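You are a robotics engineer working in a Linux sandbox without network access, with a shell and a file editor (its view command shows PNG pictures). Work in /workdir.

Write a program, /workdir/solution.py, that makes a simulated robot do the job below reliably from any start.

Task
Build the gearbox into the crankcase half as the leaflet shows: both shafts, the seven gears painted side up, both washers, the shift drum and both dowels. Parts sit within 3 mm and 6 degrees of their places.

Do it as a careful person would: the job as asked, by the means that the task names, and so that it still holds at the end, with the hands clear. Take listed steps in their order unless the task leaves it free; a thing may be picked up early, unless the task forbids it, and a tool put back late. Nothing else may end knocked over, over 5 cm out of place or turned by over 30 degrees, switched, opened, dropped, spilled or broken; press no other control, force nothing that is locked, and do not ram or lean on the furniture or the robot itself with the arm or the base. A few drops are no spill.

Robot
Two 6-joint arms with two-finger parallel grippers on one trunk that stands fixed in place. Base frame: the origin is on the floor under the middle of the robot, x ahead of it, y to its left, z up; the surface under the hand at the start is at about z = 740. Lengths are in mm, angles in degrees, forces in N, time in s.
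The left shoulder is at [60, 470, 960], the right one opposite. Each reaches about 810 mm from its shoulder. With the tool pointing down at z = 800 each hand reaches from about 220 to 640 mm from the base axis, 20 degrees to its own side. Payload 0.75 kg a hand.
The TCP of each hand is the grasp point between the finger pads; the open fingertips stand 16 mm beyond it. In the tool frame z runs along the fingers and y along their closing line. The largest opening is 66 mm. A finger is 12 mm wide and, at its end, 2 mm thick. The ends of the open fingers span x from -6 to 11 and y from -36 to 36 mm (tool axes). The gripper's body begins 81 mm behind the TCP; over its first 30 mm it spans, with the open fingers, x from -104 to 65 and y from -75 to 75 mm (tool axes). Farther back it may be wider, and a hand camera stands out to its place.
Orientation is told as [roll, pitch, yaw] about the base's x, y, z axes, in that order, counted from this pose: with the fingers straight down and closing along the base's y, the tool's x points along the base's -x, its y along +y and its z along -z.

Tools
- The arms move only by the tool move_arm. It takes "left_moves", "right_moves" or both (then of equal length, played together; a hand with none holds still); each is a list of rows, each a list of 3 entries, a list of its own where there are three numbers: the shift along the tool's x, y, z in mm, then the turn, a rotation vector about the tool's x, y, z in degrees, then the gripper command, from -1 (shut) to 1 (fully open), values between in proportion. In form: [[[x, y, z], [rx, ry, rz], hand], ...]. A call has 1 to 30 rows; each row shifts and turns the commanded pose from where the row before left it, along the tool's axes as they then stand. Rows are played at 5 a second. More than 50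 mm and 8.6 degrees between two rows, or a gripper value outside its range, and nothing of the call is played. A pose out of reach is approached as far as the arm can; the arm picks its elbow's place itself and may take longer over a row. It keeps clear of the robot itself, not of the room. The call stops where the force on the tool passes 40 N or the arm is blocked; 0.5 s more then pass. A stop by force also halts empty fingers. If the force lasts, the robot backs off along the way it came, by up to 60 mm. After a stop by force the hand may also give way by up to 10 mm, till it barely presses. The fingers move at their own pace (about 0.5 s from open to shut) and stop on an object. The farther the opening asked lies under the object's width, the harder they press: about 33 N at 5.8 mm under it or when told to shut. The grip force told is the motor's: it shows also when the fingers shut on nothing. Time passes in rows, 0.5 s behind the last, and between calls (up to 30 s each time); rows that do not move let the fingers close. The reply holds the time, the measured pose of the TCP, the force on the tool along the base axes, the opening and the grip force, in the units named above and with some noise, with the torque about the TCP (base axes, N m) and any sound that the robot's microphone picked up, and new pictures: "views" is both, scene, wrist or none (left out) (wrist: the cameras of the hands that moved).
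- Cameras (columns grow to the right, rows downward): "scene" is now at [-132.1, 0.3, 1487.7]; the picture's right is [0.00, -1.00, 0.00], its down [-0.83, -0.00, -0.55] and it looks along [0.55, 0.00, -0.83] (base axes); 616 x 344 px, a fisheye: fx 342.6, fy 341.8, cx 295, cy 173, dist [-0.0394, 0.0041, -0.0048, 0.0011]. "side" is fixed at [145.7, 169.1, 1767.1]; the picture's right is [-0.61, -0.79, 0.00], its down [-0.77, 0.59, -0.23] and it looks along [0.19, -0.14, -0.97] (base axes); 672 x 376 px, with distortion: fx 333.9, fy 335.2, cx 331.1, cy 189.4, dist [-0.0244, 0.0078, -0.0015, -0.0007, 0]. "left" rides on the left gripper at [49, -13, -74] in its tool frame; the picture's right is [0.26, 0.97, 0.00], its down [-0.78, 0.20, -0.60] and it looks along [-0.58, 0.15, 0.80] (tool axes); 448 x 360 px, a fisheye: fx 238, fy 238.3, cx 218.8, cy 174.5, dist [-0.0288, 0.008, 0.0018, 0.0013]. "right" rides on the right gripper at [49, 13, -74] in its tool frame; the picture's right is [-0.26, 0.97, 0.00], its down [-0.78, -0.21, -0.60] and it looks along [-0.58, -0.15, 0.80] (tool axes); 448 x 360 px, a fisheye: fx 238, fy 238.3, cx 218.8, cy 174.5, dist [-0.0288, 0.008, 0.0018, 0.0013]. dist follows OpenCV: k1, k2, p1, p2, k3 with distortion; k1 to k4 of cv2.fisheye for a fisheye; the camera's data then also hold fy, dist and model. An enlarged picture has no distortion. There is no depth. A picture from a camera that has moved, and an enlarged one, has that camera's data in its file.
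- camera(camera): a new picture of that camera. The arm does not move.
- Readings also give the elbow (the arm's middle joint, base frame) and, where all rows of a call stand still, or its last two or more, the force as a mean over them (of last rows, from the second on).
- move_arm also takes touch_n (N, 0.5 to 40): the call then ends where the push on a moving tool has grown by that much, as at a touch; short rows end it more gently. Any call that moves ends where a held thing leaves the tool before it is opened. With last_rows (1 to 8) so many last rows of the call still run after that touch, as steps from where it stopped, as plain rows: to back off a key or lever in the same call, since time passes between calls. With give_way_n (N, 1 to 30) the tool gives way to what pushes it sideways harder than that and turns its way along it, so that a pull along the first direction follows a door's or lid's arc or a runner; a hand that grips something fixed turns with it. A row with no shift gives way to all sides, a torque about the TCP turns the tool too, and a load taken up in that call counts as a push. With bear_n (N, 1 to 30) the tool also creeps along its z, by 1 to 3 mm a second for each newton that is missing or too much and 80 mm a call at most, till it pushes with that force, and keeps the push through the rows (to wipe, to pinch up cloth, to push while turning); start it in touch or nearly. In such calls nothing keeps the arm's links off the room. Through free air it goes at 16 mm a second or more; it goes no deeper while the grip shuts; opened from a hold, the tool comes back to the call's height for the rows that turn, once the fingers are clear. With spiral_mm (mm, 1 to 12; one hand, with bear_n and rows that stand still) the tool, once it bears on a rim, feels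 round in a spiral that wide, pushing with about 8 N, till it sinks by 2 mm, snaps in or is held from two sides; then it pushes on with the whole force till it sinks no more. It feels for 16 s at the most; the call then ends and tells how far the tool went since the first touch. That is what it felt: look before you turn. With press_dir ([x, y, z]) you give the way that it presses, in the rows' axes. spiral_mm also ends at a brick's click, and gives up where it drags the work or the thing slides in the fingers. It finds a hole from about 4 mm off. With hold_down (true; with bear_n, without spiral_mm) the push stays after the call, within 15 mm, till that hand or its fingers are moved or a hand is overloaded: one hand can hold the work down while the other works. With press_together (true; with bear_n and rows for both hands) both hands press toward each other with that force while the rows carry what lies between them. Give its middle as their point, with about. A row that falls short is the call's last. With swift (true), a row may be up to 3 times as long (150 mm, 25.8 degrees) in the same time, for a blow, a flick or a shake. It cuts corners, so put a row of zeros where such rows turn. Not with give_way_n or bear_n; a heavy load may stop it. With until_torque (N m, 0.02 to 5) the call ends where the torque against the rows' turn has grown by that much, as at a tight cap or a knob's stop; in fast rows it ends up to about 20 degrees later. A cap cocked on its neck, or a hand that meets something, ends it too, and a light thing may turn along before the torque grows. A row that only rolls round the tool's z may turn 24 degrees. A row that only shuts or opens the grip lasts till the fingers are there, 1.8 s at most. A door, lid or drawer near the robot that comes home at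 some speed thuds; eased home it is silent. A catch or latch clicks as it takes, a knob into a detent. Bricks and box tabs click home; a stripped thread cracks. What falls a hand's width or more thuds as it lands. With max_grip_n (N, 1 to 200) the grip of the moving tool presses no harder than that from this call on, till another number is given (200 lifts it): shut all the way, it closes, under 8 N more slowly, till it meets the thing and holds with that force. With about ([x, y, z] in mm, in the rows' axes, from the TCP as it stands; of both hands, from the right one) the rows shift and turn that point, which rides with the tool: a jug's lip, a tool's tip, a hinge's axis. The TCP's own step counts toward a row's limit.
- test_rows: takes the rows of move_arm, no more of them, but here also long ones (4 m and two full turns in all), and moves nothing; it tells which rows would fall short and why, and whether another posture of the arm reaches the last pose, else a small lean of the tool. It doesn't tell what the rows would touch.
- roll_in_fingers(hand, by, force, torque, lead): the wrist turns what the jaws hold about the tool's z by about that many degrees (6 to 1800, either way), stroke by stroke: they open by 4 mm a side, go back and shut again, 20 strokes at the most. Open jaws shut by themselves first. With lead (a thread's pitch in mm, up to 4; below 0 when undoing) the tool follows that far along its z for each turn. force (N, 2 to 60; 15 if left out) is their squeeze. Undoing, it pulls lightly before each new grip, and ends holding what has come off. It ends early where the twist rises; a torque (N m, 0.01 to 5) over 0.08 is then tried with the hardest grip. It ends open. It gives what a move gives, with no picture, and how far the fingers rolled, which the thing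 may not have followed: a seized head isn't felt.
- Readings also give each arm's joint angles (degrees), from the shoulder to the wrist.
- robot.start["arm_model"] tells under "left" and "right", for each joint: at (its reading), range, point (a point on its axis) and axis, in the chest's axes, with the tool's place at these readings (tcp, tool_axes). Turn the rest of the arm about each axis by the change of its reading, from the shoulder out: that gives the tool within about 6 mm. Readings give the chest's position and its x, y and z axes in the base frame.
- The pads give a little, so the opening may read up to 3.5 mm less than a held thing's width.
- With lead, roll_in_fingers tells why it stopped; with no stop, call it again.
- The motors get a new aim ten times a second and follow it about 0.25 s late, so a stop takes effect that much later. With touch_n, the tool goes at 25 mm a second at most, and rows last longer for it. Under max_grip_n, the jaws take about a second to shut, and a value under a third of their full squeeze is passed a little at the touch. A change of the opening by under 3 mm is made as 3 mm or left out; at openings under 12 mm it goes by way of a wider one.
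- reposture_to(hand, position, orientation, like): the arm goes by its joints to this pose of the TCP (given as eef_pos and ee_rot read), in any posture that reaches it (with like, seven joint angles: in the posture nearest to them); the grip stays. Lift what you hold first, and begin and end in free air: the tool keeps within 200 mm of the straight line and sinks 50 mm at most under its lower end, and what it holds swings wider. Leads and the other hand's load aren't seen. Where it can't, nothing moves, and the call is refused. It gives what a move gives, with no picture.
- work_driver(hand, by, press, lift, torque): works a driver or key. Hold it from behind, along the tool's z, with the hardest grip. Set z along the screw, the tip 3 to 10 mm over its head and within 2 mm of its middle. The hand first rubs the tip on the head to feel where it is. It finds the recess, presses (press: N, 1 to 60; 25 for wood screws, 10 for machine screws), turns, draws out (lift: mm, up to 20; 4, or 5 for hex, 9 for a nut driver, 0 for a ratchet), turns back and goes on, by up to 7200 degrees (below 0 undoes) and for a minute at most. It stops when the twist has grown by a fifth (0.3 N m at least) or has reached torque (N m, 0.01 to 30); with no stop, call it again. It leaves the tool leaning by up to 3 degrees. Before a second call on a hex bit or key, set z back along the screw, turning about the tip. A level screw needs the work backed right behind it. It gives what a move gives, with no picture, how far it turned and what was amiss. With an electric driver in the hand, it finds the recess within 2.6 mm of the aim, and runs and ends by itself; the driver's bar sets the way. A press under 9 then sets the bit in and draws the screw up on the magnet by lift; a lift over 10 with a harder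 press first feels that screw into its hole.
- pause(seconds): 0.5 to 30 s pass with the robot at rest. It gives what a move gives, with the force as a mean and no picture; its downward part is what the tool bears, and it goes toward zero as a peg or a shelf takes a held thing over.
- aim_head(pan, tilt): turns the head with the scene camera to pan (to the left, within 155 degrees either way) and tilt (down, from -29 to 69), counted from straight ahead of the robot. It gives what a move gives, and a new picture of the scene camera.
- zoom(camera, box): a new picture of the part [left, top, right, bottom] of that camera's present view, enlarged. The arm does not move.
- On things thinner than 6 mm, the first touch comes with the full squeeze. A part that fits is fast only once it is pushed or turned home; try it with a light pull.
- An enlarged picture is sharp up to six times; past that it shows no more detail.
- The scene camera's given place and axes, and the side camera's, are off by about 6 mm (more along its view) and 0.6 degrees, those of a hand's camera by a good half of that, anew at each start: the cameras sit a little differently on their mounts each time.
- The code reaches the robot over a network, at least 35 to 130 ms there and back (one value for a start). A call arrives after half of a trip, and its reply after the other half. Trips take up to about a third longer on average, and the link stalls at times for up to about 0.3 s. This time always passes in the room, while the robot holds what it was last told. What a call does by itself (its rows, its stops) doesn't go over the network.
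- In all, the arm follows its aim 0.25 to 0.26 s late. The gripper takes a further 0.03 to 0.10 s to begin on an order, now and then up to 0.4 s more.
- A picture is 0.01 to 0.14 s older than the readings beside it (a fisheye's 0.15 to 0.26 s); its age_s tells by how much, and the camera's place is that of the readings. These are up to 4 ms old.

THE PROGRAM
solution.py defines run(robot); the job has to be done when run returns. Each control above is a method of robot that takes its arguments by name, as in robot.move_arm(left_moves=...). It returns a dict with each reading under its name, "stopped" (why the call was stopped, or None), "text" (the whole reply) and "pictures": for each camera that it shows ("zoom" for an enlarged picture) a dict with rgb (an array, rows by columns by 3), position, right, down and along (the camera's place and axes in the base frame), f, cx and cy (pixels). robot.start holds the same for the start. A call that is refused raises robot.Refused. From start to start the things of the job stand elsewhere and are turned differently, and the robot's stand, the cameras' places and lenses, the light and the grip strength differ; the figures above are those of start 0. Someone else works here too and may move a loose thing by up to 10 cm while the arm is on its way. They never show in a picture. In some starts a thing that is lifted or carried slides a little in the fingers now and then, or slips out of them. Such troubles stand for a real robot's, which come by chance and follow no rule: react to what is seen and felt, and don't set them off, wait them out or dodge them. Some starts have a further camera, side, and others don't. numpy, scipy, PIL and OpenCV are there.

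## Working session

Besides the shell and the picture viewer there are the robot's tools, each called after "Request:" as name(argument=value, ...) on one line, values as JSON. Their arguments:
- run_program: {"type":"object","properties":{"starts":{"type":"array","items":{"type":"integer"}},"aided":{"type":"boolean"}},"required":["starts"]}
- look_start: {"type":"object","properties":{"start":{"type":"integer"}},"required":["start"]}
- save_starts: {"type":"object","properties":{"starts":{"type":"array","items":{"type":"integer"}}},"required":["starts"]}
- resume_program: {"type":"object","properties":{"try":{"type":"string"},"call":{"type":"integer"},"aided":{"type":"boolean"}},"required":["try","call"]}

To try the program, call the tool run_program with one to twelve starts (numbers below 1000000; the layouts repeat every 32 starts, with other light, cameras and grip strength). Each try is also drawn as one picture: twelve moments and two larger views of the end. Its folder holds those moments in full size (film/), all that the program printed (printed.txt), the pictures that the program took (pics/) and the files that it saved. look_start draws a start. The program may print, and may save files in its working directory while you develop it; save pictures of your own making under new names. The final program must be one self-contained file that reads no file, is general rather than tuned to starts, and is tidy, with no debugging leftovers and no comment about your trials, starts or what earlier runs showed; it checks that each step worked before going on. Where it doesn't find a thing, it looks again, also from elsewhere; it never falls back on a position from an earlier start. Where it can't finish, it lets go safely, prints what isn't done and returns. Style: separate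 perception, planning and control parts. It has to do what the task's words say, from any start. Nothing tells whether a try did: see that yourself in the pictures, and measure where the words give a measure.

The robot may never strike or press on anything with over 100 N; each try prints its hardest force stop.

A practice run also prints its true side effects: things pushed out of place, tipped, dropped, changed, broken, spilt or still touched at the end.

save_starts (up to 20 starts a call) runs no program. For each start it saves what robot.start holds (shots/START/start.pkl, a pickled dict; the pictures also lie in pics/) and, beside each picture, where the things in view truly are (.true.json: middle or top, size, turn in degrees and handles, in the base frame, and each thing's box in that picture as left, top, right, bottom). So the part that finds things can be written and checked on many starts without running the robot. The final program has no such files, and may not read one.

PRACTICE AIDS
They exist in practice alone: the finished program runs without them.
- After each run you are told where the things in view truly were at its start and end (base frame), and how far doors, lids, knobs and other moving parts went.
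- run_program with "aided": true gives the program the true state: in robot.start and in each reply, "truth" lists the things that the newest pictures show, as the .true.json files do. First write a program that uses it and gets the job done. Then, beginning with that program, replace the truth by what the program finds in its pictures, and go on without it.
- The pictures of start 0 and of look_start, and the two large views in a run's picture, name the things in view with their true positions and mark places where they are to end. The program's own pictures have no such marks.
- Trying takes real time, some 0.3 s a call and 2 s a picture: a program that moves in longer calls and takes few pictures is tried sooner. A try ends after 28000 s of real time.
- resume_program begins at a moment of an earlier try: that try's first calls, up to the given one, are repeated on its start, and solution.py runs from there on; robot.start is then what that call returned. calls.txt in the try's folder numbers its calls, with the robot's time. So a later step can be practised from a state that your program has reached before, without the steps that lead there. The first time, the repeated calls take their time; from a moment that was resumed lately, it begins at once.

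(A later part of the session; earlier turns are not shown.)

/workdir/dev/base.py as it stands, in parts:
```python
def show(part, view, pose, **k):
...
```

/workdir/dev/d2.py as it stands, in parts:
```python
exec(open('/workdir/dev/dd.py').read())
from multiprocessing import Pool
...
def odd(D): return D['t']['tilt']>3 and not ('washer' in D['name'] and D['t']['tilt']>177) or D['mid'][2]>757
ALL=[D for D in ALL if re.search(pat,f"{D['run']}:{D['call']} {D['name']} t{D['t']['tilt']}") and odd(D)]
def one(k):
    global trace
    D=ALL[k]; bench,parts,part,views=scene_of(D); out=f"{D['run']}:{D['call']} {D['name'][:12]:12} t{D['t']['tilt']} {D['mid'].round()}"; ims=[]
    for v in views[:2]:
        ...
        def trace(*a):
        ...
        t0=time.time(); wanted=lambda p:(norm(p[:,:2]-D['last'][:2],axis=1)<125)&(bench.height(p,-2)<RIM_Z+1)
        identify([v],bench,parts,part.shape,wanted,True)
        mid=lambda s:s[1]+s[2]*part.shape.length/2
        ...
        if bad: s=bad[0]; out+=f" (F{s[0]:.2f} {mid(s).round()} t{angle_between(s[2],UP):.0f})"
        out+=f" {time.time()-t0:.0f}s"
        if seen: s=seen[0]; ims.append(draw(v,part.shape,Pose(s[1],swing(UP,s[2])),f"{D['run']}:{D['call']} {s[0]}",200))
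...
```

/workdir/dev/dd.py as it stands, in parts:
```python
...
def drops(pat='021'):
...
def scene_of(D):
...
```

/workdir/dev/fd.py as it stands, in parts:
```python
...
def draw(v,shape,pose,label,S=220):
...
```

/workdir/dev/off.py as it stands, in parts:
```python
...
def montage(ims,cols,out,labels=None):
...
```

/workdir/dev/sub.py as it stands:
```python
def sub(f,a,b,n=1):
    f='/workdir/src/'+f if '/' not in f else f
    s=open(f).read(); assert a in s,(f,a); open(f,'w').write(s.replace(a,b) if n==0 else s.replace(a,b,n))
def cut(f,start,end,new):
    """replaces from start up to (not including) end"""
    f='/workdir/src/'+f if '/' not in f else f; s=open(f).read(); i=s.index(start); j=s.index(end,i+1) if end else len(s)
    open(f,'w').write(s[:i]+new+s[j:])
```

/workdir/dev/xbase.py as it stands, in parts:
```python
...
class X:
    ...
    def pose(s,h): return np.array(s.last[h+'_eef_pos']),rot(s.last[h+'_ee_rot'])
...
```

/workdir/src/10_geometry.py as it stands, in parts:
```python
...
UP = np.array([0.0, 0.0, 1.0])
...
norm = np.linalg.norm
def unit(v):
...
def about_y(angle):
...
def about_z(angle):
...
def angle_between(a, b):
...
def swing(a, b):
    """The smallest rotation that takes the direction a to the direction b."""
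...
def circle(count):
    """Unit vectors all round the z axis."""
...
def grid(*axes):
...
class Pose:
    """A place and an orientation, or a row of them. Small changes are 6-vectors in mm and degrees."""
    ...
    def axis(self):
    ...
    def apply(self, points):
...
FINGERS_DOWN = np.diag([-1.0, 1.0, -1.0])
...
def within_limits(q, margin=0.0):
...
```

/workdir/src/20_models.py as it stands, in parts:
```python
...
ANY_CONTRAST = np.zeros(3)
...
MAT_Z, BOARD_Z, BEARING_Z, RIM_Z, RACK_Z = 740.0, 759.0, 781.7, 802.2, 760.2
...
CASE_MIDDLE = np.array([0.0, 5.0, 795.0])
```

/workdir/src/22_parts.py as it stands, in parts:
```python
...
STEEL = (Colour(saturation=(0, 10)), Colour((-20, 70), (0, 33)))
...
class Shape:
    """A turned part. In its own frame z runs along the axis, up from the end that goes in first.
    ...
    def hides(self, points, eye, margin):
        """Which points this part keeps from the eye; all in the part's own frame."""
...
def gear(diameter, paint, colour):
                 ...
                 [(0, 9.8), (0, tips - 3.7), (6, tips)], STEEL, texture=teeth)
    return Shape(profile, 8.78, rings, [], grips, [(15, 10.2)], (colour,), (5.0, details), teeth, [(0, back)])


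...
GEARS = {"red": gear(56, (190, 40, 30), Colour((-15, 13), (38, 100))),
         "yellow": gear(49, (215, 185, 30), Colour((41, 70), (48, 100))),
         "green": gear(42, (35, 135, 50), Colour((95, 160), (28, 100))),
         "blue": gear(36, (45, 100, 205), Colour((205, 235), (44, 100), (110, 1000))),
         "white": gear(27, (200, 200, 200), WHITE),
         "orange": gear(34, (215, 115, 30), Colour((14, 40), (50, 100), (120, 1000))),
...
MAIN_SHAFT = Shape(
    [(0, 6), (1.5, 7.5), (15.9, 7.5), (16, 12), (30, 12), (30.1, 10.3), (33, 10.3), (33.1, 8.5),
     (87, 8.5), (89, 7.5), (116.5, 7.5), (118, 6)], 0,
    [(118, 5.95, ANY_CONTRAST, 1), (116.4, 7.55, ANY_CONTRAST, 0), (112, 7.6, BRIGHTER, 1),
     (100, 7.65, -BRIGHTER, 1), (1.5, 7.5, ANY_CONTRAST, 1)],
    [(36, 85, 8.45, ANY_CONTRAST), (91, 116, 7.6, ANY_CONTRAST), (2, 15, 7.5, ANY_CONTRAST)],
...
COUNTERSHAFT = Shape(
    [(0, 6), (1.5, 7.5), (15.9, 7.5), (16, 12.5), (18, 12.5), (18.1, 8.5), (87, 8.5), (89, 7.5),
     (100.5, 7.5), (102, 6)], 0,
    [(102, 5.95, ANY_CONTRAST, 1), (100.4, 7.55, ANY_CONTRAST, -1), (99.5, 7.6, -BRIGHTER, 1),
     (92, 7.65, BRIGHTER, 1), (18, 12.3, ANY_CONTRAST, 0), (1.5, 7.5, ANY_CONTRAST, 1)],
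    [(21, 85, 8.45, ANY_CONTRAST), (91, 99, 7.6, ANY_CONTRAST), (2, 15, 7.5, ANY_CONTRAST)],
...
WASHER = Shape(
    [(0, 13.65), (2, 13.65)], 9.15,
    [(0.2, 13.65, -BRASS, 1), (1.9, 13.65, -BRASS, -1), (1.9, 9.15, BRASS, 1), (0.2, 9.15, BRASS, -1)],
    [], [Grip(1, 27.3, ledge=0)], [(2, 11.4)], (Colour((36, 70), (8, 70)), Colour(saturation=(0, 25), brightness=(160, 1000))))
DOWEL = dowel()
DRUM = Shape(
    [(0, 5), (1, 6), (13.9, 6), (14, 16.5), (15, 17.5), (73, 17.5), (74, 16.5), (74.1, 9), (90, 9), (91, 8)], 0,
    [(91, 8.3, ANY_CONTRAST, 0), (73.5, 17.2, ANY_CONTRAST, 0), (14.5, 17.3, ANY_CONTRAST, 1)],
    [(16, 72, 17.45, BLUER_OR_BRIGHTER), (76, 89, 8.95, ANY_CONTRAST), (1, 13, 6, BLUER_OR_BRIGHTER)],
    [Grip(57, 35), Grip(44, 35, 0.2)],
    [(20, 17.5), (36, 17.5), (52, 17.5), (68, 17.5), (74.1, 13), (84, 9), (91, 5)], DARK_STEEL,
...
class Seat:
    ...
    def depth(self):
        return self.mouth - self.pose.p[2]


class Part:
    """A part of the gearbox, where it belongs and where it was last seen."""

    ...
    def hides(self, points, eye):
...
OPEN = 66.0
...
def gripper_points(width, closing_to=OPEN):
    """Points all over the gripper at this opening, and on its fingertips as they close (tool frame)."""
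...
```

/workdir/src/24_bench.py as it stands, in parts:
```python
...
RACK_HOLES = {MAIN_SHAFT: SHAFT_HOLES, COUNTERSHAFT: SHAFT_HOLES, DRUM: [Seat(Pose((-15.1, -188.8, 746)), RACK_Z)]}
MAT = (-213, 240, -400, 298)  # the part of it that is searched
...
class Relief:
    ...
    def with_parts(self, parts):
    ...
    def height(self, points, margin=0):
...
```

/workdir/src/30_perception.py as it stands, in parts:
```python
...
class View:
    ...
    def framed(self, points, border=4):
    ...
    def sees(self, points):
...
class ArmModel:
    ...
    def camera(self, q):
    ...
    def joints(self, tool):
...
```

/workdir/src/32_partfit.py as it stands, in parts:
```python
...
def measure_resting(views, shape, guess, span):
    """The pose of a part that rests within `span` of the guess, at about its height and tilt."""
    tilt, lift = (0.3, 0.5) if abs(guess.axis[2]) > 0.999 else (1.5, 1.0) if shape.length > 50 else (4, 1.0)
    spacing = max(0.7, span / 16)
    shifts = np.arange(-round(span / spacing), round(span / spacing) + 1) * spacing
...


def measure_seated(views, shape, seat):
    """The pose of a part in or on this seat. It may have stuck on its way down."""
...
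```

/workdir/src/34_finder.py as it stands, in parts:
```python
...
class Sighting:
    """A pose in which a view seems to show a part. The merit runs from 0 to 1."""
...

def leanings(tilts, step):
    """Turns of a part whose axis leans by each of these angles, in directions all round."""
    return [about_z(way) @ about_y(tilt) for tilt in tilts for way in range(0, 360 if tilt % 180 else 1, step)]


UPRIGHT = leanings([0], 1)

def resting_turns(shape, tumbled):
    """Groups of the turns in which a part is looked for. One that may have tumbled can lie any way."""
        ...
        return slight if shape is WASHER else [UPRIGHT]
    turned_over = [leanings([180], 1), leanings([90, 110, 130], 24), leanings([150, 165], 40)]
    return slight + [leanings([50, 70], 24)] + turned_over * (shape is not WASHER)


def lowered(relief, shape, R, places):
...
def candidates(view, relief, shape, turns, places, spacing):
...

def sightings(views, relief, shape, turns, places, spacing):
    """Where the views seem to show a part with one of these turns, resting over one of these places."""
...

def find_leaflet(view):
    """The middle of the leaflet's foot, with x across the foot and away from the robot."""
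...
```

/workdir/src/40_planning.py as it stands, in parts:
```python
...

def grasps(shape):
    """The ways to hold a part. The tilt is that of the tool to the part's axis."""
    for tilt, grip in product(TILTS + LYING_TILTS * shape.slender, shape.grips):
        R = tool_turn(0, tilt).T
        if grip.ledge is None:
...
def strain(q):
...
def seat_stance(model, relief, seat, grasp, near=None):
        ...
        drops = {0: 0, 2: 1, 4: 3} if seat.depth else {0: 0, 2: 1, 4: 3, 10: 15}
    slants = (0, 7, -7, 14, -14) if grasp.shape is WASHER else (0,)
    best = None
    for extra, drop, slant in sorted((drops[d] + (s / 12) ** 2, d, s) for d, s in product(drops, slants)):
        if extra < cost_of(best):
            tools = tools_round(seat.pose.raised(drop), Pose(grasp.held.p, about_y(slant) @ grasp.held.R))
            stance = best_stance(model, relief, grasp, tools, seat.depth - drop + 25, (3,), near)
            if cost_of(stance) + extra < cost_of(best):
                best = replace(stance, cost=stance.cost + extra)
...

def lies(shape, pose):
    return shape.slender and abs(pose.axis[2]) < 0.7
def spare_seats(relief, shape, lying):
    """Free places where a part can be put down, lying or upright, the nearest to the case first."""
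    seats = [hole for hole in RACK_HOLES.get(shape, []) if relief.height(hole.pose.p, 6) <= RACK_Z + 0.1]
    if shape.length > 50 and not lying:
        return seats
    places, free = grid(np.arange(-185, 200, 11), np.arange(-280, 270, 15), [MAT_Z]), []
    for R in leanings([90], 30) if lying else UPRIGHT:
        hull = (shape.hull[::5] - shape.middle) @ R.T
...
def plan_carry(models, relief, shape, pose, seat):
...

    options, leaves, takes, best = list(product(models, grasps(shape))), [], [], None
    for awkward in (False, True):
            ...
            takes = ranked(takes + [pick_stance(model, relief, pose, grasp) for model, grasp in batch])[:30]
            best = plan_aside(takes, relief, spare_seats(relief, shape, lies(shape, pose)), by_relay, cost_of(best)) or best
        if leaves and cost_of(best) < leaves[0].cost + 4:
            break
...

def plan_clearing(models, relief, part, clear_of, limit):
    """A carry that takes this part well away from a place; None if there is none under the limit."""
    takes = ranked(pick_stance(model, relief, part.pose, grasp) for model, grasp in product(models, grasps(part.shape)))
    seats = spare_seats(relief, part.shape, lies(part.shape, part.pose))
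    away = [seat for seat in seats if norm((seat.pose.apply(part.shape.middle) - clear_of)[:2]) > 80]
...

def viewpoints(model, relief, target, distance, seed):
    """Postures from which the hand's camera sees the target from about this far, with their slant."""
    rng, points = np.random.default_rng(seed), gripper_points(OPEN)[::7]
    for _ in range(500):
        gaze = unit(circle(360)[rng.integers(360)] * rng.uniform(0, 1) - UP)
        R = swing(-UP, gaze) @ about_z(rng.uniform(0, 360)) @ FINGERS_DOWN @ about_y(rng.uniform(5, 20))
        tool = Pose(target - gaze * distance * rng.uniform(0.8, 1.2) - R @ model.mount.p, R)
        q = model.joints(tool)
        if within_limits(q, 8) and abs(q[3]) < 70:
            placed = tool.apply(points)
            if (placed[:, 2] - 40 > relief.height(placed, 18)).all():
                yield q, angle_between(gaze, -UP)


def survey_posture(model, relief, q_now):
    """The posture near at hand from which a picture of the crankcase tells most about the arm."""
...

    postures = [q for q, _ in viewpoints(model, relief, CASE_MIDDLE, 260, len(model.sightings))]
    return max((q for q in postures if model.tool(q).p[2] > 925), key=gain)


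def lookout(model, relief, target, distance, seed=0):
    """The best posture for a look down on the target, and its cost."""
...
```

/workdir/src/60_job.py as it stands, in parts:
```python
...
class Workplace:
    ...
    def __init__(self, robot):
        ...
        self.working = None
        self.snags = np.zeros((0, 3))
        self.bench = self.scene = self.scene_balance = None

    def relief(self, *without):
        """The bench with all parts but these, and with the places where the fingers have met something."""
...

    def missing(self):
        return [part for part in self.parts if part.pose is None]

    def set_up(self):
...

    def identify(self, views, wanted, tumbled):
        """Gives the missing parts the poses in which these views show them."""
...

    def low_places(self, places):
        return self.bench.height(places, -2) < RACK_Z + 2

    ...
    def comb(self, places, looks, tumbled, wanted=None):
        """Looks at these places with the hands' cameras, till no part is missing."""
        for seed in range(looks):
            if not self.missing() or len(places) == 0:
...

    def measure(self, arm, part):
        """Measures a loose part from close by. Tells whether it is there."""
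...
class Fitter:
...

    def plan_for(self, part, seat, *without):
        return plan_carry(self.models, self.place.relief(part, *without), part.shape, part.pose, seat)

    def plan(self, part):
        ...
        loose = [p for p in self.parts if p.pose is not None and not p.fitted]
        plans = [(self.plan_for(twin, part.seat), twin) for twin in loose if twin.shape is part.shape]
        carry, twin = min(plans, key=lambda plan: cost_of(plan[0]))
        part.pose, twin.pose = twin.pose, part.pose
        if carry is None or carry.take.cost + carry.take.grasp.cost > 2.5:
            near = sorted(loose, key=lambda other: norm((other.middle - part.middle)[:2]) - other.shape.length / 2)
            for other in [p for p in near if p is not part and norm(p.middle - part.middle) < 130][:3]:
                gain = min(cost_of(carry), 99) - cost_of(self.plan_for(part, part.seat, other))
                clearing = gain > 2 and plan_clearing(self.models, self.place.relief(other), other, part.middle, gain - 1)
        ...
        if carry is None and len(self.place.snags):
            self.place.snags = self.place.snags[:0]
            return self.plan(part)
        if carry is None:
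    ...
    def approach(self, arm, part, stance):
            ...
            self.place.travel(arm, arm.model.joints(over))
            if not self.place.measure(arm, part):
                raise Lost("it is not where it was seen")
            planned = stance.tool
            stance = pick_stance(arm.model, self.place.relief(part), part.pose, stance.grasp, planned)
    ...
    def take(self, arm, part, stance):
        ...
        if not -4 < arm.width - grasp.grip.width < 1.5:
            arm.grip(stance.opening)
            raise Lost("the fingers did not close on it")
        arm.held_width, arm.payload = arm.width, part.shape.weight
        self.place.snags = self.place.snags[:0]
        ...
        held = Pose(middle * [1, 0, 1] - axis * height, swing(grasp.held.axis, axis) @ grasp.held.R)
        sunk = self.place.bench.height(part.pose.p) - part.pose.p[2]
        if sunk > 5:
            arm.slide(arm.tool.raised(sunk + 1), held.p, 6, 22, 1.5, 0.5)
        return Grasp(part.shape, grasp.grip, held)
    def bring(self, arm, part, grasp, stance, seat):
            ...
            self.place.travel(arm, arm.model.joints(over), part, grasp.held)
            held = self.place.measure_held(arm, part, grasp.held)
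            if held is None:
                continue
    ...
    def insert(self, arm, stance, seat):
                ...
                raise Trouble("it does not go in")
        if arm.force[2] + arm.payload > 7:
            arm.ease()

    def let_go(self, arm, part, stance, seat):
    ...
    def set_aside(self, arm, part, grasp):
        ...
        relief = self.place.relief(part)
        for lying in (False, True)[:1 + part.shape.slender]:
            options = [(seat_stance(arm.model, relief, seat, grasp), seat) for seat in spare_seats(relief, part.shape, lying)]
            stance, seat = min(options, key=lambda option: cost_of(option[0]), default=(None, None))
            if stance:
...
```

```bash
cd /workdir; cat > /tmp/e2.py <<'EOF'
import sys; sys.path.insert(0,'/workdir/dev')
from sub import *
f='34_finder.py'
cut(f,'''def sightings(views''','''def find_leaflet''','''def handicap(shape, pose):
    """What is taken off the merit of a pose in which a part seldom comes to rest."""
    askew = 0.03 * (abs(pose.axis[2]) < 0.999) + 0.08 * (not shape.slender and pose.axis[2] < 0.3)
    return askew + (pose.apply(shape.hull)[:, 2].min() - MAT_Z) / 1000


def sightings(view, relief, shape, turns, places, spacing):
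    """Where the view seems to show a part with one of these turns, resting over one of these places."""
    fits = [fit_resting(view, relief, shape, pose) for pose in candidates(view, relief, shape, turns, places, spacing)]
    return [Sighting(fit.pose, merit(view, shape, fit) - handicap(shape, fit.pose)) for fit in fits
            if lowered(relief, shape, fit.pose.R, fit.pose.apply(shape.middle)[None])[1][0]]


def free_holes(relief, shape):
    return [hole for hole in RACK_HOLES.get(shape, []) if relief.height(hole.pose.p, 6) <= RACK_Z + 0.1]


def open_seats(parts, shape):
    """The seats in the crankcase that a part of this shape may have fallen into, and the shafts it may be on."""
    seats = {}
    for part in parts:
        carrier = part.seat.carrier
        if not part.fitted and (carrier.fitted and shape.bore > 8 if carrier else part.shape is shape):
            seats.setdefault(carrier or part, part.seat)
    return list(seats.values())


def search(views, bench, parts, shape, wanted, tumbled):
    """Sightings of parts of this shape in views that are all from one place, the best first.

    The known parts are left out. wanted(places) tells which places to try. Most parts are
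    looked for upright only, unless they may have tumbled."""
    spacing = 1.0 if shape is DOWEL else 3.0 if shape.length > 50 else 2.0
    relief, eye = bench.with_parts(parts), views[0].pose.p
    places = grid(np.arange(*MAT[:2], spacing), np.arange(*MAT[2:], spacing), [0])
    places = places[wanted(places) & (relief.height(places, 2) == bench.height(places, 2))]
    found = []
    for view in views:
        def shown(seats):
            return [seat for seat in seats if wanted(seat.pose.p) and view.framed(seat.pose.apply(shape.middle))]

        for hole in shown(free_holes(relief, shape)):
            found.append(Sighting(hole.pose, merit(view, shape, measure_resting([view], shape, hole.pose, 3))))
        for seat in shown(open_seats(parts, shape) * tumbled):
            fit = measure_seated([view], shape, seat)
            found.append(Sighting(fit.pose, merit(view, shape, fit)))
        for turns in resting_turns(shape, tumbled):
            found += sightings(view, relief, shape, turns, places, spacing)
    best = []
    for sighting in sorted(found, key=lambda sighting: -sighting.merit):
        ray = sighting.pose.apply(shape.middle) - eye
        if all(norm(np.cross(ray, unit(other.pose.apply(shape.middle) - eye))) > shape.radius * 1.3 for other in best):
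            trace("    sighting", round(sighting.merit, 2), sighting.pose.p, sighting.pose.axis) if sighting.merit > 0.3 else None
            best.append(sighting)
    return best


def least_merit(shape):
    """What a sighting of this shape needs to be believed."""
    return {WASHER: 0.58, DOWEL: 0.48, DRUM: 0.36, GEARS["white"]: 0.66}.get(shape, 0.55)


''')
sub('40_planning.py','''    seats = [hole for hole in RACK_HOLES.get(shape, []) if relief.height(hole.pose.p, 6) <= RACK_Z + 0.1]
''','''    seats = free_holes(relief, shape)
''')
sub('32_partfit.py','''    tilt, lift = (0.3, 0.5) if abs(guess.axis[2]) > 0.999 else (1.5, 1.0) if shape.length > 50 else (4, 1.0)
''','''    level, on_mat = abs(guess.axis[2]) > 0.999, guess.apply(shape.hull)[:, 2].min() < MAT_Z + 2
    tilt = 0.3 if level and on_mat else 1.5 if level or shape.length > 50 else 4
    lift = 0.5 if level and on_mat else 1.0 if level or on_mat else 2.5
''')
EOF
python3 /tmp/e2.py
sed -i 's/identify(\[v\],bench/search([v],bench/' dev/d2.py
cat > dev/d5.py <<'EOF'
exec(open('/workdir/dev/dd.py').read())
from multiprocessing import Pool
ALL=[D for D in drops(os.environ.get('RUNS','021')) if D['t'] is not None and D['mid'][2]>700 and (D['run'],D['call']) not in [('3',1203),('13',1618)]]
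pat=sys.argv[1] if len(sys.argv)>1 else '.'
ALL=[D for D in ALL if re.search(pat,f"{D['run']}:{D['call']} {D['name']} t{D['t']['tilt']}") and D['vn'] and D['vn'][-1][3]==150]
def one(k):
    D=ALL[k]; bench,parts,part,views=scene_of(D); v=views[-1]; t0=time.time()
    out=f"{D['run']}:{D['call']} {D['name'][:12]:12} t{D['t']['tilt']} {D['mid'].round()}"
    wanted=lambda p:(norm(p[...,:2]-D['mid'][:2],axis=-1)<20)
    S=search([v],bench,parts,part.shape,wanted,True); ims=[]
    if S:
        s=S[0]; out+=f" | {s.merit:.2f} e{norm(s.pose.apply(part.shape.middle)-D['mid']):.1f} t{angle_between(s.pose.axis,UP):.0f}"
        ims.append(draw(v,part.shape,s.pose,f"{D['run']}:{D['call']} {s.merit:.2f}",200))
    out+=f" {time.time()-t0:.0f}s"
    if os.environ.get('NEG') and D['mid'][2]>775:
        part.pose=Pose(D['mid']-part.shape.middle) if not S else S[0].pose
        wanted=lambda p:(norm(p[...,:2]-D['mid'][:2],axis=-1)<45)
        for n,sh in (('dowel',DOWEL),('washer',WASHER),('white',GEARS['white']),('blue',GEARS['blue']),('red',GEARS['red'])):
            S=search([v],bench,parts,sh,wanted,True)
            if S and S[0].merit>0.35: out+=f" F {n} {S[0].merit:.2f} {S[0].pose.apply(sh.middle).round()} t{angle_between(S[0].pose.axis,UP):.0f}"
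    return out,ims
with Pool(2) as P:
    I=[]
    for o,ims in P.imap(one,range(len(ALL))): print(re.sub(r'\[\s*','[',re.sub(r'\.?\s+',' ',o)),flush=True); I+=ims
if I: montage(I,9,'d2.png')
EOF
sed -i 's/norm(p\[:,:2\]-D\[.last.\]\[:2\],axis=1)/norm(p[...,:2]-D["last"][:2],axis=-1)/' dev/d2.py
export OMP_NUM_THREADS=1; time NEG=1 python3 dev/d5.py
```

```text
1:158 red gear t0 [0 -39 793.] | 0.54 e1.7 t0 2s F dowel 0.40 [11 1 803.] t87 F white 0.36 [34 -66 795.] t67 F red 0.54 [-0 -39 791.] t0
1:187 yellow gear t0 [-53 90 810.] | 0.70 e0.8 t3 3s F dowel 0.49 [-19 65 791.] t94 F white 0.50 [-17 77 799.] t83 F blue 0.43 [-69 51 820.] t85 F red 0.38 [-19 78 814.] t83
1:210 yellow gear t0 [0 -38 808.] | 0.47 e2.0 t0 0s F white 0.35 [36 -69 794.] t87
1:241 green gear t0 [-130 78 748.] | 0.74 e0.9 t3 2s
1:267 green gear t0 [-44 -1 788.] | 0.73 e0.9 t0 3s F white 0.57 [-73 -36 816.] t84 F blue 0.55 [-72 -32 820.] t84 F red 0.51 [-71 -19 830.] t84
1:326 blue gear t0 [-128 78 748.] | 0.74 e0.4 t2 2s
1:353 blue gear t0 [-45 -20 788.] | 0.79 e0.5 t2 3s F dowel 0.42 [-15 -10 817.] t90 F white 0.53 [-72 -39 816.] t80 F blue 0.52 [-71 -37 821.] t80 F red 0.44 [-70 -19 826.] t80
1:410 white gear t0 [-66 17 810.] | 0.68 e1.0 t180 3s F white 0.53 [-72 37 826.] t89 F blue 0.54 [-72 37 832.] t89 F red 0.49 [-71 38 841.] t89
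1:441 white gear t0 [0 0 808.] | 0.14 e17.5 t63 3s F dowel 0.42 [2 45 791.] t86 F white 0.46 [9 44 799.] t82 F red 0.37 [-43 11 808.] t111
1:466 orange gear t180 [-46 -19 787.] | 0.53 e0.9 t180 2s F dowel 0.36 [-15 -9 814.] t80 F white 0.45 [-71 -33 816.] t78 F blue 0.52 [-71 -35 821.] t78 F red 0.39 [-50 -38 823.] t100
1:567 countershaft t180 [-102 -91 741.] | 0.90 e0.7 t1 1s
1:595 countershaft t0 [-15 -89 781.] | 0.84 e0.8 t0 1s F white 0.52 [16 -114 816.] t78
1:654 main shaft's t0 [-16 -92 781.] | 0.82 e1.5 t6 1s F blue 0.53 [12 -116 820.] t87
1:686 main shaft's t2 [1 2 831.] | 0.00 e15.6 t0 0s F dowel 0.39 [9 48 790.] t87
1:711 shift drum t92 [52 -44 798.] | 0.48 e1.4 t92 6s F dowel 0.38 [26 -55 815.] t94 F white 0.51 [29 -50 818.] t86 F blue 0.51 [75 -56 821.] t80 F red 0.48 [30 -47 833.] t86
1:738 left dowel t90 [-166 82 745.] | 0.66 e2.0 t91 0s
1:767 right dowel t90 [-61 -195 755.] | 0.73 e0.6 t91 1s
13:205 yellow gear t0 [0 -39 808.] | 0.47 e1.3 t0 0s
13:233 green gear t0 [-42 -7 788.] | 0.66 e3.3 t11 4s F white 0.54 [-72 -38 816.] t81 F blue 0.52 [-71 -37 821.] t81 F red 0.51 [-70 -40 830.] t81
13:260 green gear t0 [0 -39 823.] | 0.00 e1.7 t0 0s F washer 0.50 [-1 -39 857.] t0 F red 0.37 [24 -66 843.] t150
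13:285 blue gear t0 [7 89 793.] | 0.77 e0.7 t0 3s F dowel 0.49 [16 60 790.] t93 F red 0.39 [-17 108 808.] t103
13:310 blue gear t0 [0 -39 838.] | 0.64 e1.9 t0 0s F blue 0.64 [-0 -39 836.] t0
13:334 white gear t54 [-102 -9 755.] | 0.61 e1.0 t46 3s
13:359 orange gear t0 [-16 175 748.] | 0.86 e0.5 t0 2s
13:383 orange gear t0 [-20 175 748.] | 0.79 e0.8 t0 2s
13:848 purple gear t0 [-142 -6 748.] | 0.78 e1.3 t0 3s
13:875 purple gear t0 [-42 -86 788.] | 0.72 e0.2 t1 3s F blue 0.44 [-16 -94 804.] t109 F red 0.45 [-49 -58 816.] t95
13:1236 countershaft t0 [-141 -151 741.] | 0.90 e0.4 t0 1s
13:1262 countershaft t0 [-103 -110 741.] | 0.90 e0.3 t0 1s
13:1323 main shaft's t0 [-154 -40 741.] | 0.91 e1.3 t2 1s
13:1538 shift drum t0 [38 -78 813.] | 0.00 e2.3 t1 0s F red 0.43 [70 -71 830.] t80
13:1564 shift drum t68 [46 -78 808.] | 0.46 e6.3 t127 5s F white 0.51 [76 -57 816.] t82 F blue 0.50 [76 -66 821.] t82 F red 0.47 [74 -61 830.] t82
13:1590 left dowel t90 [-133 20 745.] | 0.49 e2.1 t89 0s
3:171 red gear t0 [0 -39 793.] | 0.10 e74.0 t88 2s
3:199 yellow gear t0 [0 -39 808.] | 0.44 e1.5 t0 0s
3:223 green gear t0 [-169 267 748.] | 0.79 e2.2 t7 2s
3:251 green gear t0 [-102 219 748.] | 0.81 e1.1 t4 3s
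3:315 blue gear t0 [0 -39 838.] | 0.63 e1.8 t0 0s F blue 0.44 [24 -64 845.] t180 F red 0.43 [21 -62 863.] t164
3:721 purple gear t0 [-42 7 788.] | 0.70 e1.3 t2 3s F white 0.52 [-22 -14 821.] t90 F blue 0.44 [-58 -18 805.] t100
3:744 purple gear t0 [-39 5 788.] | 0.73 e1.0 t2 4s F dowel 0.42 [-18 -7 798.] t93 F white 0.43 [-62 24 810.] t105 F red 0.44 [-56 -13 816.] t102
3:868 countershaft t2 [0 -39 846.] | 0.69 e0.4 t0 0s F washer 0.47 [0 -39 846.] t0 F white 0.35 [31 -73 794.] t83
3:898 main shaft's t0 [-122 -117 741.] | 0.90 e1.1 t0 1s
3:928 main shaft's t0 [-122 -115 741.] | 0.90 e0.7 t0 1s
3:1056 shift drum t0 [38 -78 813.] | 0.56 e2.1 t0 5s F white 0.61 [16 -112 816.] t64
3:1085 shift drum t0 [38 -78 813.] | 0.17 e57.1 t24 3s F white 0.41 [75 -58 816.] t81 F blue 0.52 [74 -59 821.] t81 F red 0.40 [34 -109 830.] t80
3:1153 left dowel t0 [-71 37 812.] | 0.46 e0.7 t0 1s F white 0.52 [-53 64 794.] t87 F blue 0.49 [-53 67 798.] t87 F red 0.45 [-55 56 818.] t87
3:1180 left dowel t90 [-24 111 785.] | 0.52 e4.7 t92 1s F dowel 0.45 [-16 71 790.] t91 F white 0.42 [-53 104 816.] t85 F blue 0.46 [-52 105 820.] t85 F red 0.39 [-50 106 830.] t85
8:157 red gear t0 [-86 198 748.] | 0.83 e1.1 t0 4s
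8:186 red gear t0 [0 0 808.] | 0.00 e1.2 t0 1s F dowel 0.37 [3 45 790.] t90 F washer 0.40 [1 -1 863.] t0 F blue 0.45 [31 29 798.] t110 F red 0.37 [-42 2 807.] t114
8:251 yellow gear t0 [62 191 748.] | 0.83 e1.7 t0 4s
8:274 yellow gear t0 [21 181 748.] | 0.84 e1.4 t0 2s
8:362 green gear t0 [-30 210 748.] | 0.76 e0.5 t0 2s
8:387 green gear t0 [-75 201 748.] | 0.80 e0.6 t0 3s
8:451 blue gear t50 [-51 31 798.] | 0.60 e1.0 t49 4s F dowel 0.39 [-19 57 790.] t92 F white 0.43 [-72 -2 816.] t84 F blue 0.43 [-72 4 814.] t84 F red 0.40 [-19 50 813.] t92
8:481 white gear t0 [0 0 808.] | 0.27 e37.2 t88 4s F white 0.41 [-5 42 800.] t80 F red 0.44 [-46 -13 808.] t109
8:506 orange gear t180 [-36 -1 787.] | 0.69 e0.8 t180 2s F dowel 0.36 [-41 35 786.] t96 F blue 0.74 [-43 33 788.] t2 F red 0.42 [-58 -12 821.] t91
8:534 purple gear t0 [-114 142 748.] | 0.79 e1.3 t4 2s
8:562 purple gear t162 [34 43 790.] | 0.49 e0.7 t162 2s F dowel 0.46 [3 46 790.] t89 F white 0.65 [69 14 814.] t67 F blue 0.49 [47 22 809.] t111 F red 0.46 [45 16 816.] t111
8:631 main shaft's t180 [-48 -32 781.] | 0.86 e0.7 t2 1s F white 0.52 [-73 -41 816.] t85 F blue 0.58 [-37 -1 788.] t180 F red 0.51 [-72 -45 830.] t85
8:659 shift drum t90 [-102 -306 758.] | 0.57 e0.6 t90 5s
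8:684 left dowel t90 [-50 -201 745.] | 0.35 e0.8 t85 1s
real	5m41.607s
user	11m0.097s
sys	0m1.697s
```

```bash
cd /workdir; cat > /tmp/e3.py <<'EOF'
import sys; sys.path.insert(0,'/workdir/dev')
from sub import *
f='22_parts.py'
sub(f,'''    return Shape(profile, 8.78, rings, [], grips, [(15, 10.2)], (colour,), (5.0, details), teeth, [(0, back)])
''','''    edge_on = Shape(profile, 8.78, [(0, tips - 1, ANY_CONTRAST, 0), (11.9, tips - 1, ANY_CONTRAST, 0), hub[0][:3] + (0,)],
                    [(1, 11, tips - 0.4, ANY_CONTRAST)], grips, [(3, tips), (9, tips)], STEEL, texture=teeth)
    return Shape(profile, 8.78, rings, [], grips, [(15, 10.2)], (colour,), (5.0, details), teeth,
                 [(-13, back), (13, edge_on)])
''')
sub(f,'''        return self.mouth - self.pose.p[2]
''','''        return self.mouth - self.pose.p[2]

    def holds(self, pose):
        return norm(pose.p - self.pose.p) < 3 and angle_between(pose.axis, self.pose.axis) < 5
''')
f='34_finder.py'
cut(f,'''def handicap''','''def sightings(view''','''def handicap(shape, pose):
    """What is taken off the merit of a pose in which a part seldom comes to rest."""
    height, upness = pose.apply(shape.hull)[:, 2].min() - MAT_Z, pose.axis[2]
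    doubt = 0.03 * (abs(upness) < 0.999) + height / 1000
    if not shape.slender and abs(upness) < 0.55:
        doubt += 0.05 + height / 250
    if not shape.slender and upness < -0.55:
        doubt += 0.2 if shape is GEARS["white"] else 0.05
    return doubt


''')
sub(f,'''            fit = measure_seated([view], shape, seat)
            found.append(Sighting(fit.pose, merit(view, shape, fit)))
''','''            fit = measure_seated([view], shape, seat)
            if shape is not WASHER or fit.pose.p[2] < seat.pose.p[2] + 4:
                found.append(Sighting(fit.pose, merit(view, shape, fit) + 0.1 * bool(seat.carrier)))
''')
sub(f,'''def leanings(tilts, step):
    """Turns of a part whose axis leans by each of these angles, in directions all round."""''','''def leanings(tilts, step=30):
    """Turns of a part whose axis leans by each of these angles, in directions all round."""''')
sub(f,'leanings([0], 1)','leanings([0])'); sub(f,'leanings([180], 1)','leanings([180])')

f='40_planning.py'
sub(f,'''def grasps(shape):
    """The ways to hold a part. The tilt is that of the tool to the part's axis."""
    for tilt, grip in product(TILTS + LYING_TILTS * shape.slender, shape.grips):
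''','''def grasps(shape, tilts=None):
    """The ways to hold a part. The tilt is that of the tool to the part's axis."""
    for tilt, grip in product(tilts or TILTS + LYING_TILTS * shape.slender, shape.grips):
''')
sub(f,'''            stance = best_stance(model, relief, grasp, tools, seat.depth - drop + 25, (3,), near)
''','''            stance = best_stance(model, relief, grasp, tools, seat.depth - drop + 25, gaps, near)
''')
sub(f,'''    slants = (0, 7, -7, 14, -14) if grasp.shape is WASHER else (0,)
''','''    slants = (0, 7, -7, 14, -14) if grasp.shape is WASHER else (0,)
    gaps = (3,) if seat.depth or grasp.shape is WASHER else (6, 3)
''')
cut(f,'''def lies(shape, pose):''','''    places, free =''','''def resting_tilt(shape, pose):
    """The tilt at which a part that has this pose is best put down."""
    return 90 if shape.slender and abs(pose.axis[2]) < 0.7 else 0


def spare_seats(relief, shape, tilt):
    """Free places where a part can be put down at this tilt, the nearest to the case first."""
    seats = free_holes(relief, shape)
    if shape.length > 50 and tilt == 0:
        return seats
''')
sub(f,'for R in leanings([90], 30) if lying else UPRIGHT:','for R in leanings([tilt]):')
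sub(f,'''            best = plan_aside(takes, relief, spare_seats(relief, shape, lies(shape, pose)), by_relay, cost_of(best)) or best
''','''            seats = spare_seats(relief, shape, resting_tilt(shape, pose))
            best = plan_aside(takes, relief, seats, by_relay, cost_of(best)) or best
''')
sub(f,'lies(part.shape, part.pose))','resting_tilt(part.shape, part.pose))')
sub(f,'''def plan_clearing(''','''def plan_righting(models, relief, shape, pose):
    """The next carry for a gear that is not painted side up: it is stood on its edge, and then laid down."""
    def takes(start, goal):
        tilt = angle_between(start.axis, UP)
        tilts = [t for t in range(-174, 181, 6) if max(abs(abs(t) - tilt), abs(abs(t) - goal)) < 57]
        usual = [grasp for grasp in grasps(shape, tilts) if grasp.cost == 0] if tilts else []
        return ranked(pick_stance(model, relief, start, grasp) for model, grasp in product(models, usual))

    best = None
    for goal in (0, 90, 180):
        def onward(start, limit):
            least = goal / 12
            return least + min(map(cost_of, takes(start, max(0, goal - 90))), default=np.inf) if least < limit else np.inf

        best = plan_aside(takes(pose, goal), relief, spare_seats(relief, shape, goal)[:60], onward, cost_of(best)) or best
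    return best


def plan_clearing(''')
sub(f,'''    options, leaves, takes, best = list(''','''    if not shape.slender and pose.axis[2] < 0.35:
        return plan_righting(models, relief, shape, pose)
    options, leaves, takes, best = list(''')
cut(f,'''def viewpoints(''','''def survey_posture''','''def viewpoints(model, relief, target, distance, seed):
    """Postures from which the hand's camera sees the target from about this far."""
    rng, points = np.random.default_rng(seed), gripper_points(OPEN)[::7]
    for _ in range(500):
        gaze = unit(circle(360)[rng.integers(360)] * rng.uniform(0, 1) - UP)
        R = swing(-UP, gaze) @ about_z(rng.uniform(0, 360)) @ FINGERS_DOWN @ about_y(rng.uniform(5, 20))
        tool = Pose(target - gaze * distance * rng.uniform(0.8, 1.2) - R @ model.mount.p, R)
        q = model.joints(tool)
        if within_limits(q, 8) and abs(q[3]) < 70:
            placed = tool.apply(points)
            if (placed[:, 2] > np.maximum(relief.height(placed, 18) + 35, CARRY_Z)).all():
                yield q


''')
sub(f,'''    postures = [q for q, _ in viewpoints(model, relief, CASE_MIDDLE, 260, len(model.sightings))]
''','''    postures = viewpoints(model, relief, CASE_MIDDLE, 260, len(model.sightings))
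''')
cut(f,'''def lookout(''',None,'''def lookout(model, relief, points, distance, slant, seed):
    """The cost of the best posture for a look down on these points at about this slant, and that posture."""
    def cost(q):
        eye = model.camera(q).p
        return ((angle_between(eye - target, UP) - slant) / 15) ** 2 + strain(q) + 6 * relief.hides(points, eye).mean()

    target = points.mean(0)
    options = [(cost(q), q) for q in viewpoints(model, relief, target, distance, seed)]
    return min(options, key=lambda option: option[0], default=(np.inf, None))


''')

f='60_job.py'
sub(f,'''        self.snags = np.zeros((0, 3))
''','''        self.snags = np.zeros((0, 3))
        self.hunches, self.letdowns = [], []
        self.looks = 0
''')
sub(f,'''    def missing(self):
        return [part for part in self.parts if part.pose is None]
''','''    def missing(self, shape=None):
        return [part for part in self.parts if part.pose is None and shape in (None, part.shape)]
''')
cut(f,'''    def identify(self''','''    def low_places''','''    def view_of(self, points, frame, distance, slant):
        """An enlarged view that holds the frame, from where a hand's camera sees these points well."""
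        self.looks += 1
        options = [(*lookout(arm.model, self.relief(), points, distance, slant, self.looks), arm)
                   for arm in self.arms.values()]
        _, q, arm = min(options, key=lambda option: option[0] + (option[2] is not self.working))
        if q is None:
            return None
        self.use(arm)
        self.travel(arm, q)
        return self.close_up(arm, self.look(arm), frame)

    def identify(self, views, wanted, tumbled):
        """Gives the missing parts the poses in which these views show them.

        Where parts may have tumbled there is more to mistake for them, so each sighting gets a close look."""
        for shape in (MAIN_SHAFT, COUNTERSHAFT, *GEARS.values(), DRUM, WASHER, DOWEL):
            for sighting in search(views, self.bench, self.parts, shape, wanted, tumbled)[:4] if self.missing(shape) else []:
                for part in self.missing(shape)[:1]:
                    if tumbled and sighting.merit > least_merit(shape) - 0.13:
                        self.inspect(part, sighting.pose)
                    elif sighting.merit > least_merit(shape):
                        part.pose = sighting.pose
                        trace("found", part.name, part.pose.p, part.pose.axis)

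    def inspect(self, part, pose):
        """Takes a close look at a pose that the part may have. What shows there is kept as a hunch."""
        def near(places):
            return norm(places[..., :2] - middle[:2], axis=-1) < 15

        shape, middle = part.shape, pose.apply(part.shape.middle)
        if sum(near(hunch.pose.apply(shape.middle)) for owner, hunch in self.hunches if owner is part) > 1:
            return
        hull = pose.apply(shape.hull[::3])
        view = self.view_of(hull[hull[:, 2] > middle[2]], middle + (hull - middle) * 1.2 + circle(len(hull)) * 10, 200, 28)
        found = search([view], self.bench, self.parts, shape, near, True) if view else []
        hunch = found[0] if found else Sighting(pose, 0.0)
        hunch.merit -= 0.1 * sum(near(place) for owner, place in self.letdowns if owner is shape)
        self.hunches.append((part, hunch))
        trace("inspected", part.name, middle, round(hunch.merit, 2), hunch.pose.apply(shape.middle), hunch.pose.axis)
        show(part, view, hunch.pose, balance=self.working.balance) if view else None
        if hunch.merit > least_merit(shape) + 0.05:
            part.pose = hunch.pose

''')
sub(f,'''        return self.bench.height(places, -2) < RACK_Z + 2''','''        return self.bench.height(places, -2) < RACK_Z + 2''')
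cut(f,'''        for seed in range(looks):''','''    def measure(self''','''        for _ in range(looks):
            if not self.missing() or len(places) == 0:
                return
            near = norm(places[:, None, :2] - places[:, :2], axis=2) < 85
            near = near[near.sum(1).argmax()]
            trace("comb", places[near].mean(0), len(places), near.sum())
            view = self.view_of(places[near][::4], places[near].mean(0) + circle(12) * 105, 250, 12)
            if view:
                self.identify([view], wanted or self.low_places, tumbled)
            places = places[~view.sees(places) if view else ~near]

    def find_again(self, part):
        """Looks for a part that is not where it was: in the seats near there, round about, and then everywhere."""
        def nearby(places):
            return norm(places[..., :2] - last_seen[:2], axis=-1) < 125

        last_seen = CASE_MIDDLE if part.last_seen is None else part.last_seen
        self.hunches = []
        for seat in sorted(open_seats(self.parts, part.shape), key=lambda seat: norm(seat.pose.p - last_seen)):
            if part.pose is None and norm((seat.pose.p - last_seen)[:2]) < 30:
                self.inspect(part, seat.pose)
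        places = grid(np.arange(*MAT[:2], 10), np.arange(*MAT[2:], 10), [0])
        places[:, 2] = self.bench.height(places) + 12
        places = places[places[:, 2] < RIM_Z + 13]
        self.comb(places[nearby(places)], 4, True, nearby)
        if part.pose is None:
            self.comb(self.scan_scene(self.mat_places(), True), 4, True)
        if not any(hunch.merit > least_merit(part.shape) - 0.05 for owner, hunch in self.hunches if owner is part):
            self.comb(places, 8, True, lambda places: self.bench.height(places, -2) < RIM_Z + 1)
        if part.pose is None:
            hunches = [hunch for owner, hunch in self.hunches if owner is part and hunch.merit > least_merit(part.shape) - 0.2]
            if not hunches:
                raise Hopeless("it is nowhere to be seen")
            part.pose = max(hunches, key=lambda hunch: hunch.merit).pose
        for twin in self.parts:
            if twin.shape is part.shape and not twin.fitted and twin.seat.holds(part.pose):
                part.pose, twin.pose, twin.fitted = twin.pose, part.pose, True
                trace("found seated", twin.name)
                return

''')
sub(f,'''            if not self.place.measure(arm, part):
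                raise Lost''','''            if not self.place.measure(arm, part):
                self.place.letdowns.append((part.shape, part.middle))
                raise Lost''')
sub(f,'''            arm.grip(stance.opening)
            raise Lost("the fingers did not close on it")''','''            arm.grip(stance.opening)
            self.place.letdowns.append((part.shape, part.middle))
            raise Lost("the fingers did not close on it")''')
sub(f,'''        self.place.snags = self.place.snags[:0]
        height =''','''        self.place.snags, self.place.letdowns = self.place.snags[:0], []
        height =''')
sub(f,'''        sunk = self.place.bench.height(part.pose.p) - part.pose.p[2]
        if sunk > 5:
''','''        sunk = self.place.relief(part).height(part.pose.p) - part.pose.p[2]
        if sunk > 5 and part.pose.axis[2] > 0.95:
''')
sub(f,'''            held = self.place.measure_held(arm, part, grasp.held)
''','''            matters = seat.depth or part.shape.slender
            held = self.place.measure_held(arm, part, grasp.held) if matters else grasp.held
''')
sub(f,'''        if arm.force[2] + arm.payload > 7:
            arm.ease()
''','''        if arm.force[2] + arm.payload > 4:
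            arm.ease()
''')
sub(f,'''        for lying in (False, True)[:1 + part.shape.slender]:
            options = [(seat_stance(arm.model, relief, seat, grasp), seat) for seat in spare_seats(relief, part.shape, lying)]
''','''        for tilt in (0, 90):
            options = [(seat_stance(arm.model, relief, seat, grasp), seat) for seat in spare_seats(relief, part.shape, tilt)]
''')
cut(f,'''        plans = [(self.plan_for(twin''','''        if carry is None or carry.take.cost''','''        options = [(twin, pose) for twin in loose if twin.shape is part.shape for pose in like_poses(part.shape, twin.pose)]
        plans = [(self.plan_for(twin, pose, part.seat), twin, pose) for twin, pose in options]
        carry, twin, pose = min(plans, key=lambda plan: cost_of(plan[0]))
        twin.pose = part.pose
        part.pose = pose
''')
sub(f,'''    def plan_for(self, part, seat, *without):
        return plan_carry(self.models, self.place.relief(part, *without), part.shape, part.pose, seat)''','''    def plan_for(self, part, pose, seat, *without):
        return plan_carry(self.models, self.place.relief(part, *without), part.shape, pose, seat)''')
sub(f,'self.plan_for(part, part.seat, other)','self.plan_for(part, part.pose, part.seat, other)')
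sub('40_planning.py','''def resting_tilt(''','''def like_poses(shape, pose):
    """The poses that come to the same: either end of a lying dowel may be its top."""
    return [pose] + [pose @ Pose(UP * shape.length, about_y(180))] * (shape is DOWEL and abs(pose.axis[2]) < 0.7)


def resting_tilt(''')
EOF
python3 /tmp/e3.py; cat dev/p4.py; cat dev/off.py | head -60
```

```text
exec(open('/workdir/dev/layouts.py').read())
from multiprocessing import Pool
def one(i):
    O,bench,parts,models=layout(i); out=[]; t0=time.time()
    for part in parts:
        if part.pose is None: out.append(part.name+' ?'); part.pose=part.seat.pose; continue
        txt=''
        for leg in range(3):
            relief=bench.with_parts([p for p in parts if p is not part]); t1=time.time()
            c=plan_carry(models,relief,part.shape,part.pose,part.seat)
            if c is None: txt+=' NONE'; break
            if c.take.cost>1.5 or c.leave.cost>2.5 or time.time()-t1>6 or c.cost>3.5:
                txt+=f" {c.take.model.hand[0]}{angle_between(c.take.tool.axis,-UP):.0f}/{angle_between(c.leave.tool.axis,-UP):.0f} {c.take.cost:.1f}+{c.leave.cost:.1f}"+(f" [h{c.take.grasp.grip.height} r{c.take.grasp.roll} g{c.take.grasp.cost:.1f}]" if c.take.grasp.cost>=1.5 else '')+('' if c.seat is part.seat else f" via {c.seat.pose.p[:2].round()} ({time.time()-t1:.0f}s)")
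            part.pose=c.seat.pose
            if c.seat is part.seat: break
        part.pose=part.seat.pose
        if txt: out.append(part.name.replace(' gear','').replace("shaft's",'')+txt)
    return f'{i} ({time.time()-t0:.0f}s): '+' | '.join(out)
with Pool(2) as P:
    for l in P.imap(one,[int(a) for a in sys.argv[1:]] or range(32)): print(l,flush=True)
"""offline helpers"""
import glob,pickle,os,re,sys,json
import numpy as np, cv2
np.set_printoptions(linewidth=200,suppress=True,precision=2)
def source(pat='src/*.py'): return ''.join(open(f).read() for f in sorted(glob.glob('/workdir/'+pat)))
class Pic(dict):
    def __missing__(s,k):
        if k=='rgb': return cv2.imread(s['file'])[:,:,::-1].copy()
        raise KeyError(k)
def load(run):
    d=glob.glob(f'/workdir/runs/{run}*')[0] if not os.path.isdir(run) else run
    log,notes=pickle.load(open(d+'/log.pkl','rb'))
    files={}
    for f in sorted(glob.glob(d+'/pics/*.png'),key=lambda f:int(os.path.basename(f).split('_')[0])):
        files.setdefault(os.path.basename(f)[:-4].split('_')[1],[]).append(f)
    for n,k,r in log:
        for name in list(r.get('pictures',{})):
            r['pictures'][name]=Pic(r['pictures'][name],file=files[name].pop(0) if files.get(name) else None)
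    return log,notes
def picture(log,i): return list(log[i][2]['pictures'].values())[0]
def montage(ims,cols,out,labels=None):
    H=max(i.shape[0] for i in ims);W=max(i.shape[1] for i in ims); rows=(len(ims)+cols-1)//cols
    M=np.zeros((rows*H,cols*W,3),np.uint8)
    for k,i in enumerate(ims):
        i=np.ascontiguousarray(i)
        if labels is not None: cv2.putText(i,str(labels[k]),(3,14),0,0.5,(255,255,0),1)
        M[k//cols*H:k//cols*H+i.shape[0],k%cols*W:k%cols*W+i.shape[1]]=i
    cv2.imwrite('/workdir/view/'+out,M[:,:,::-1])
```

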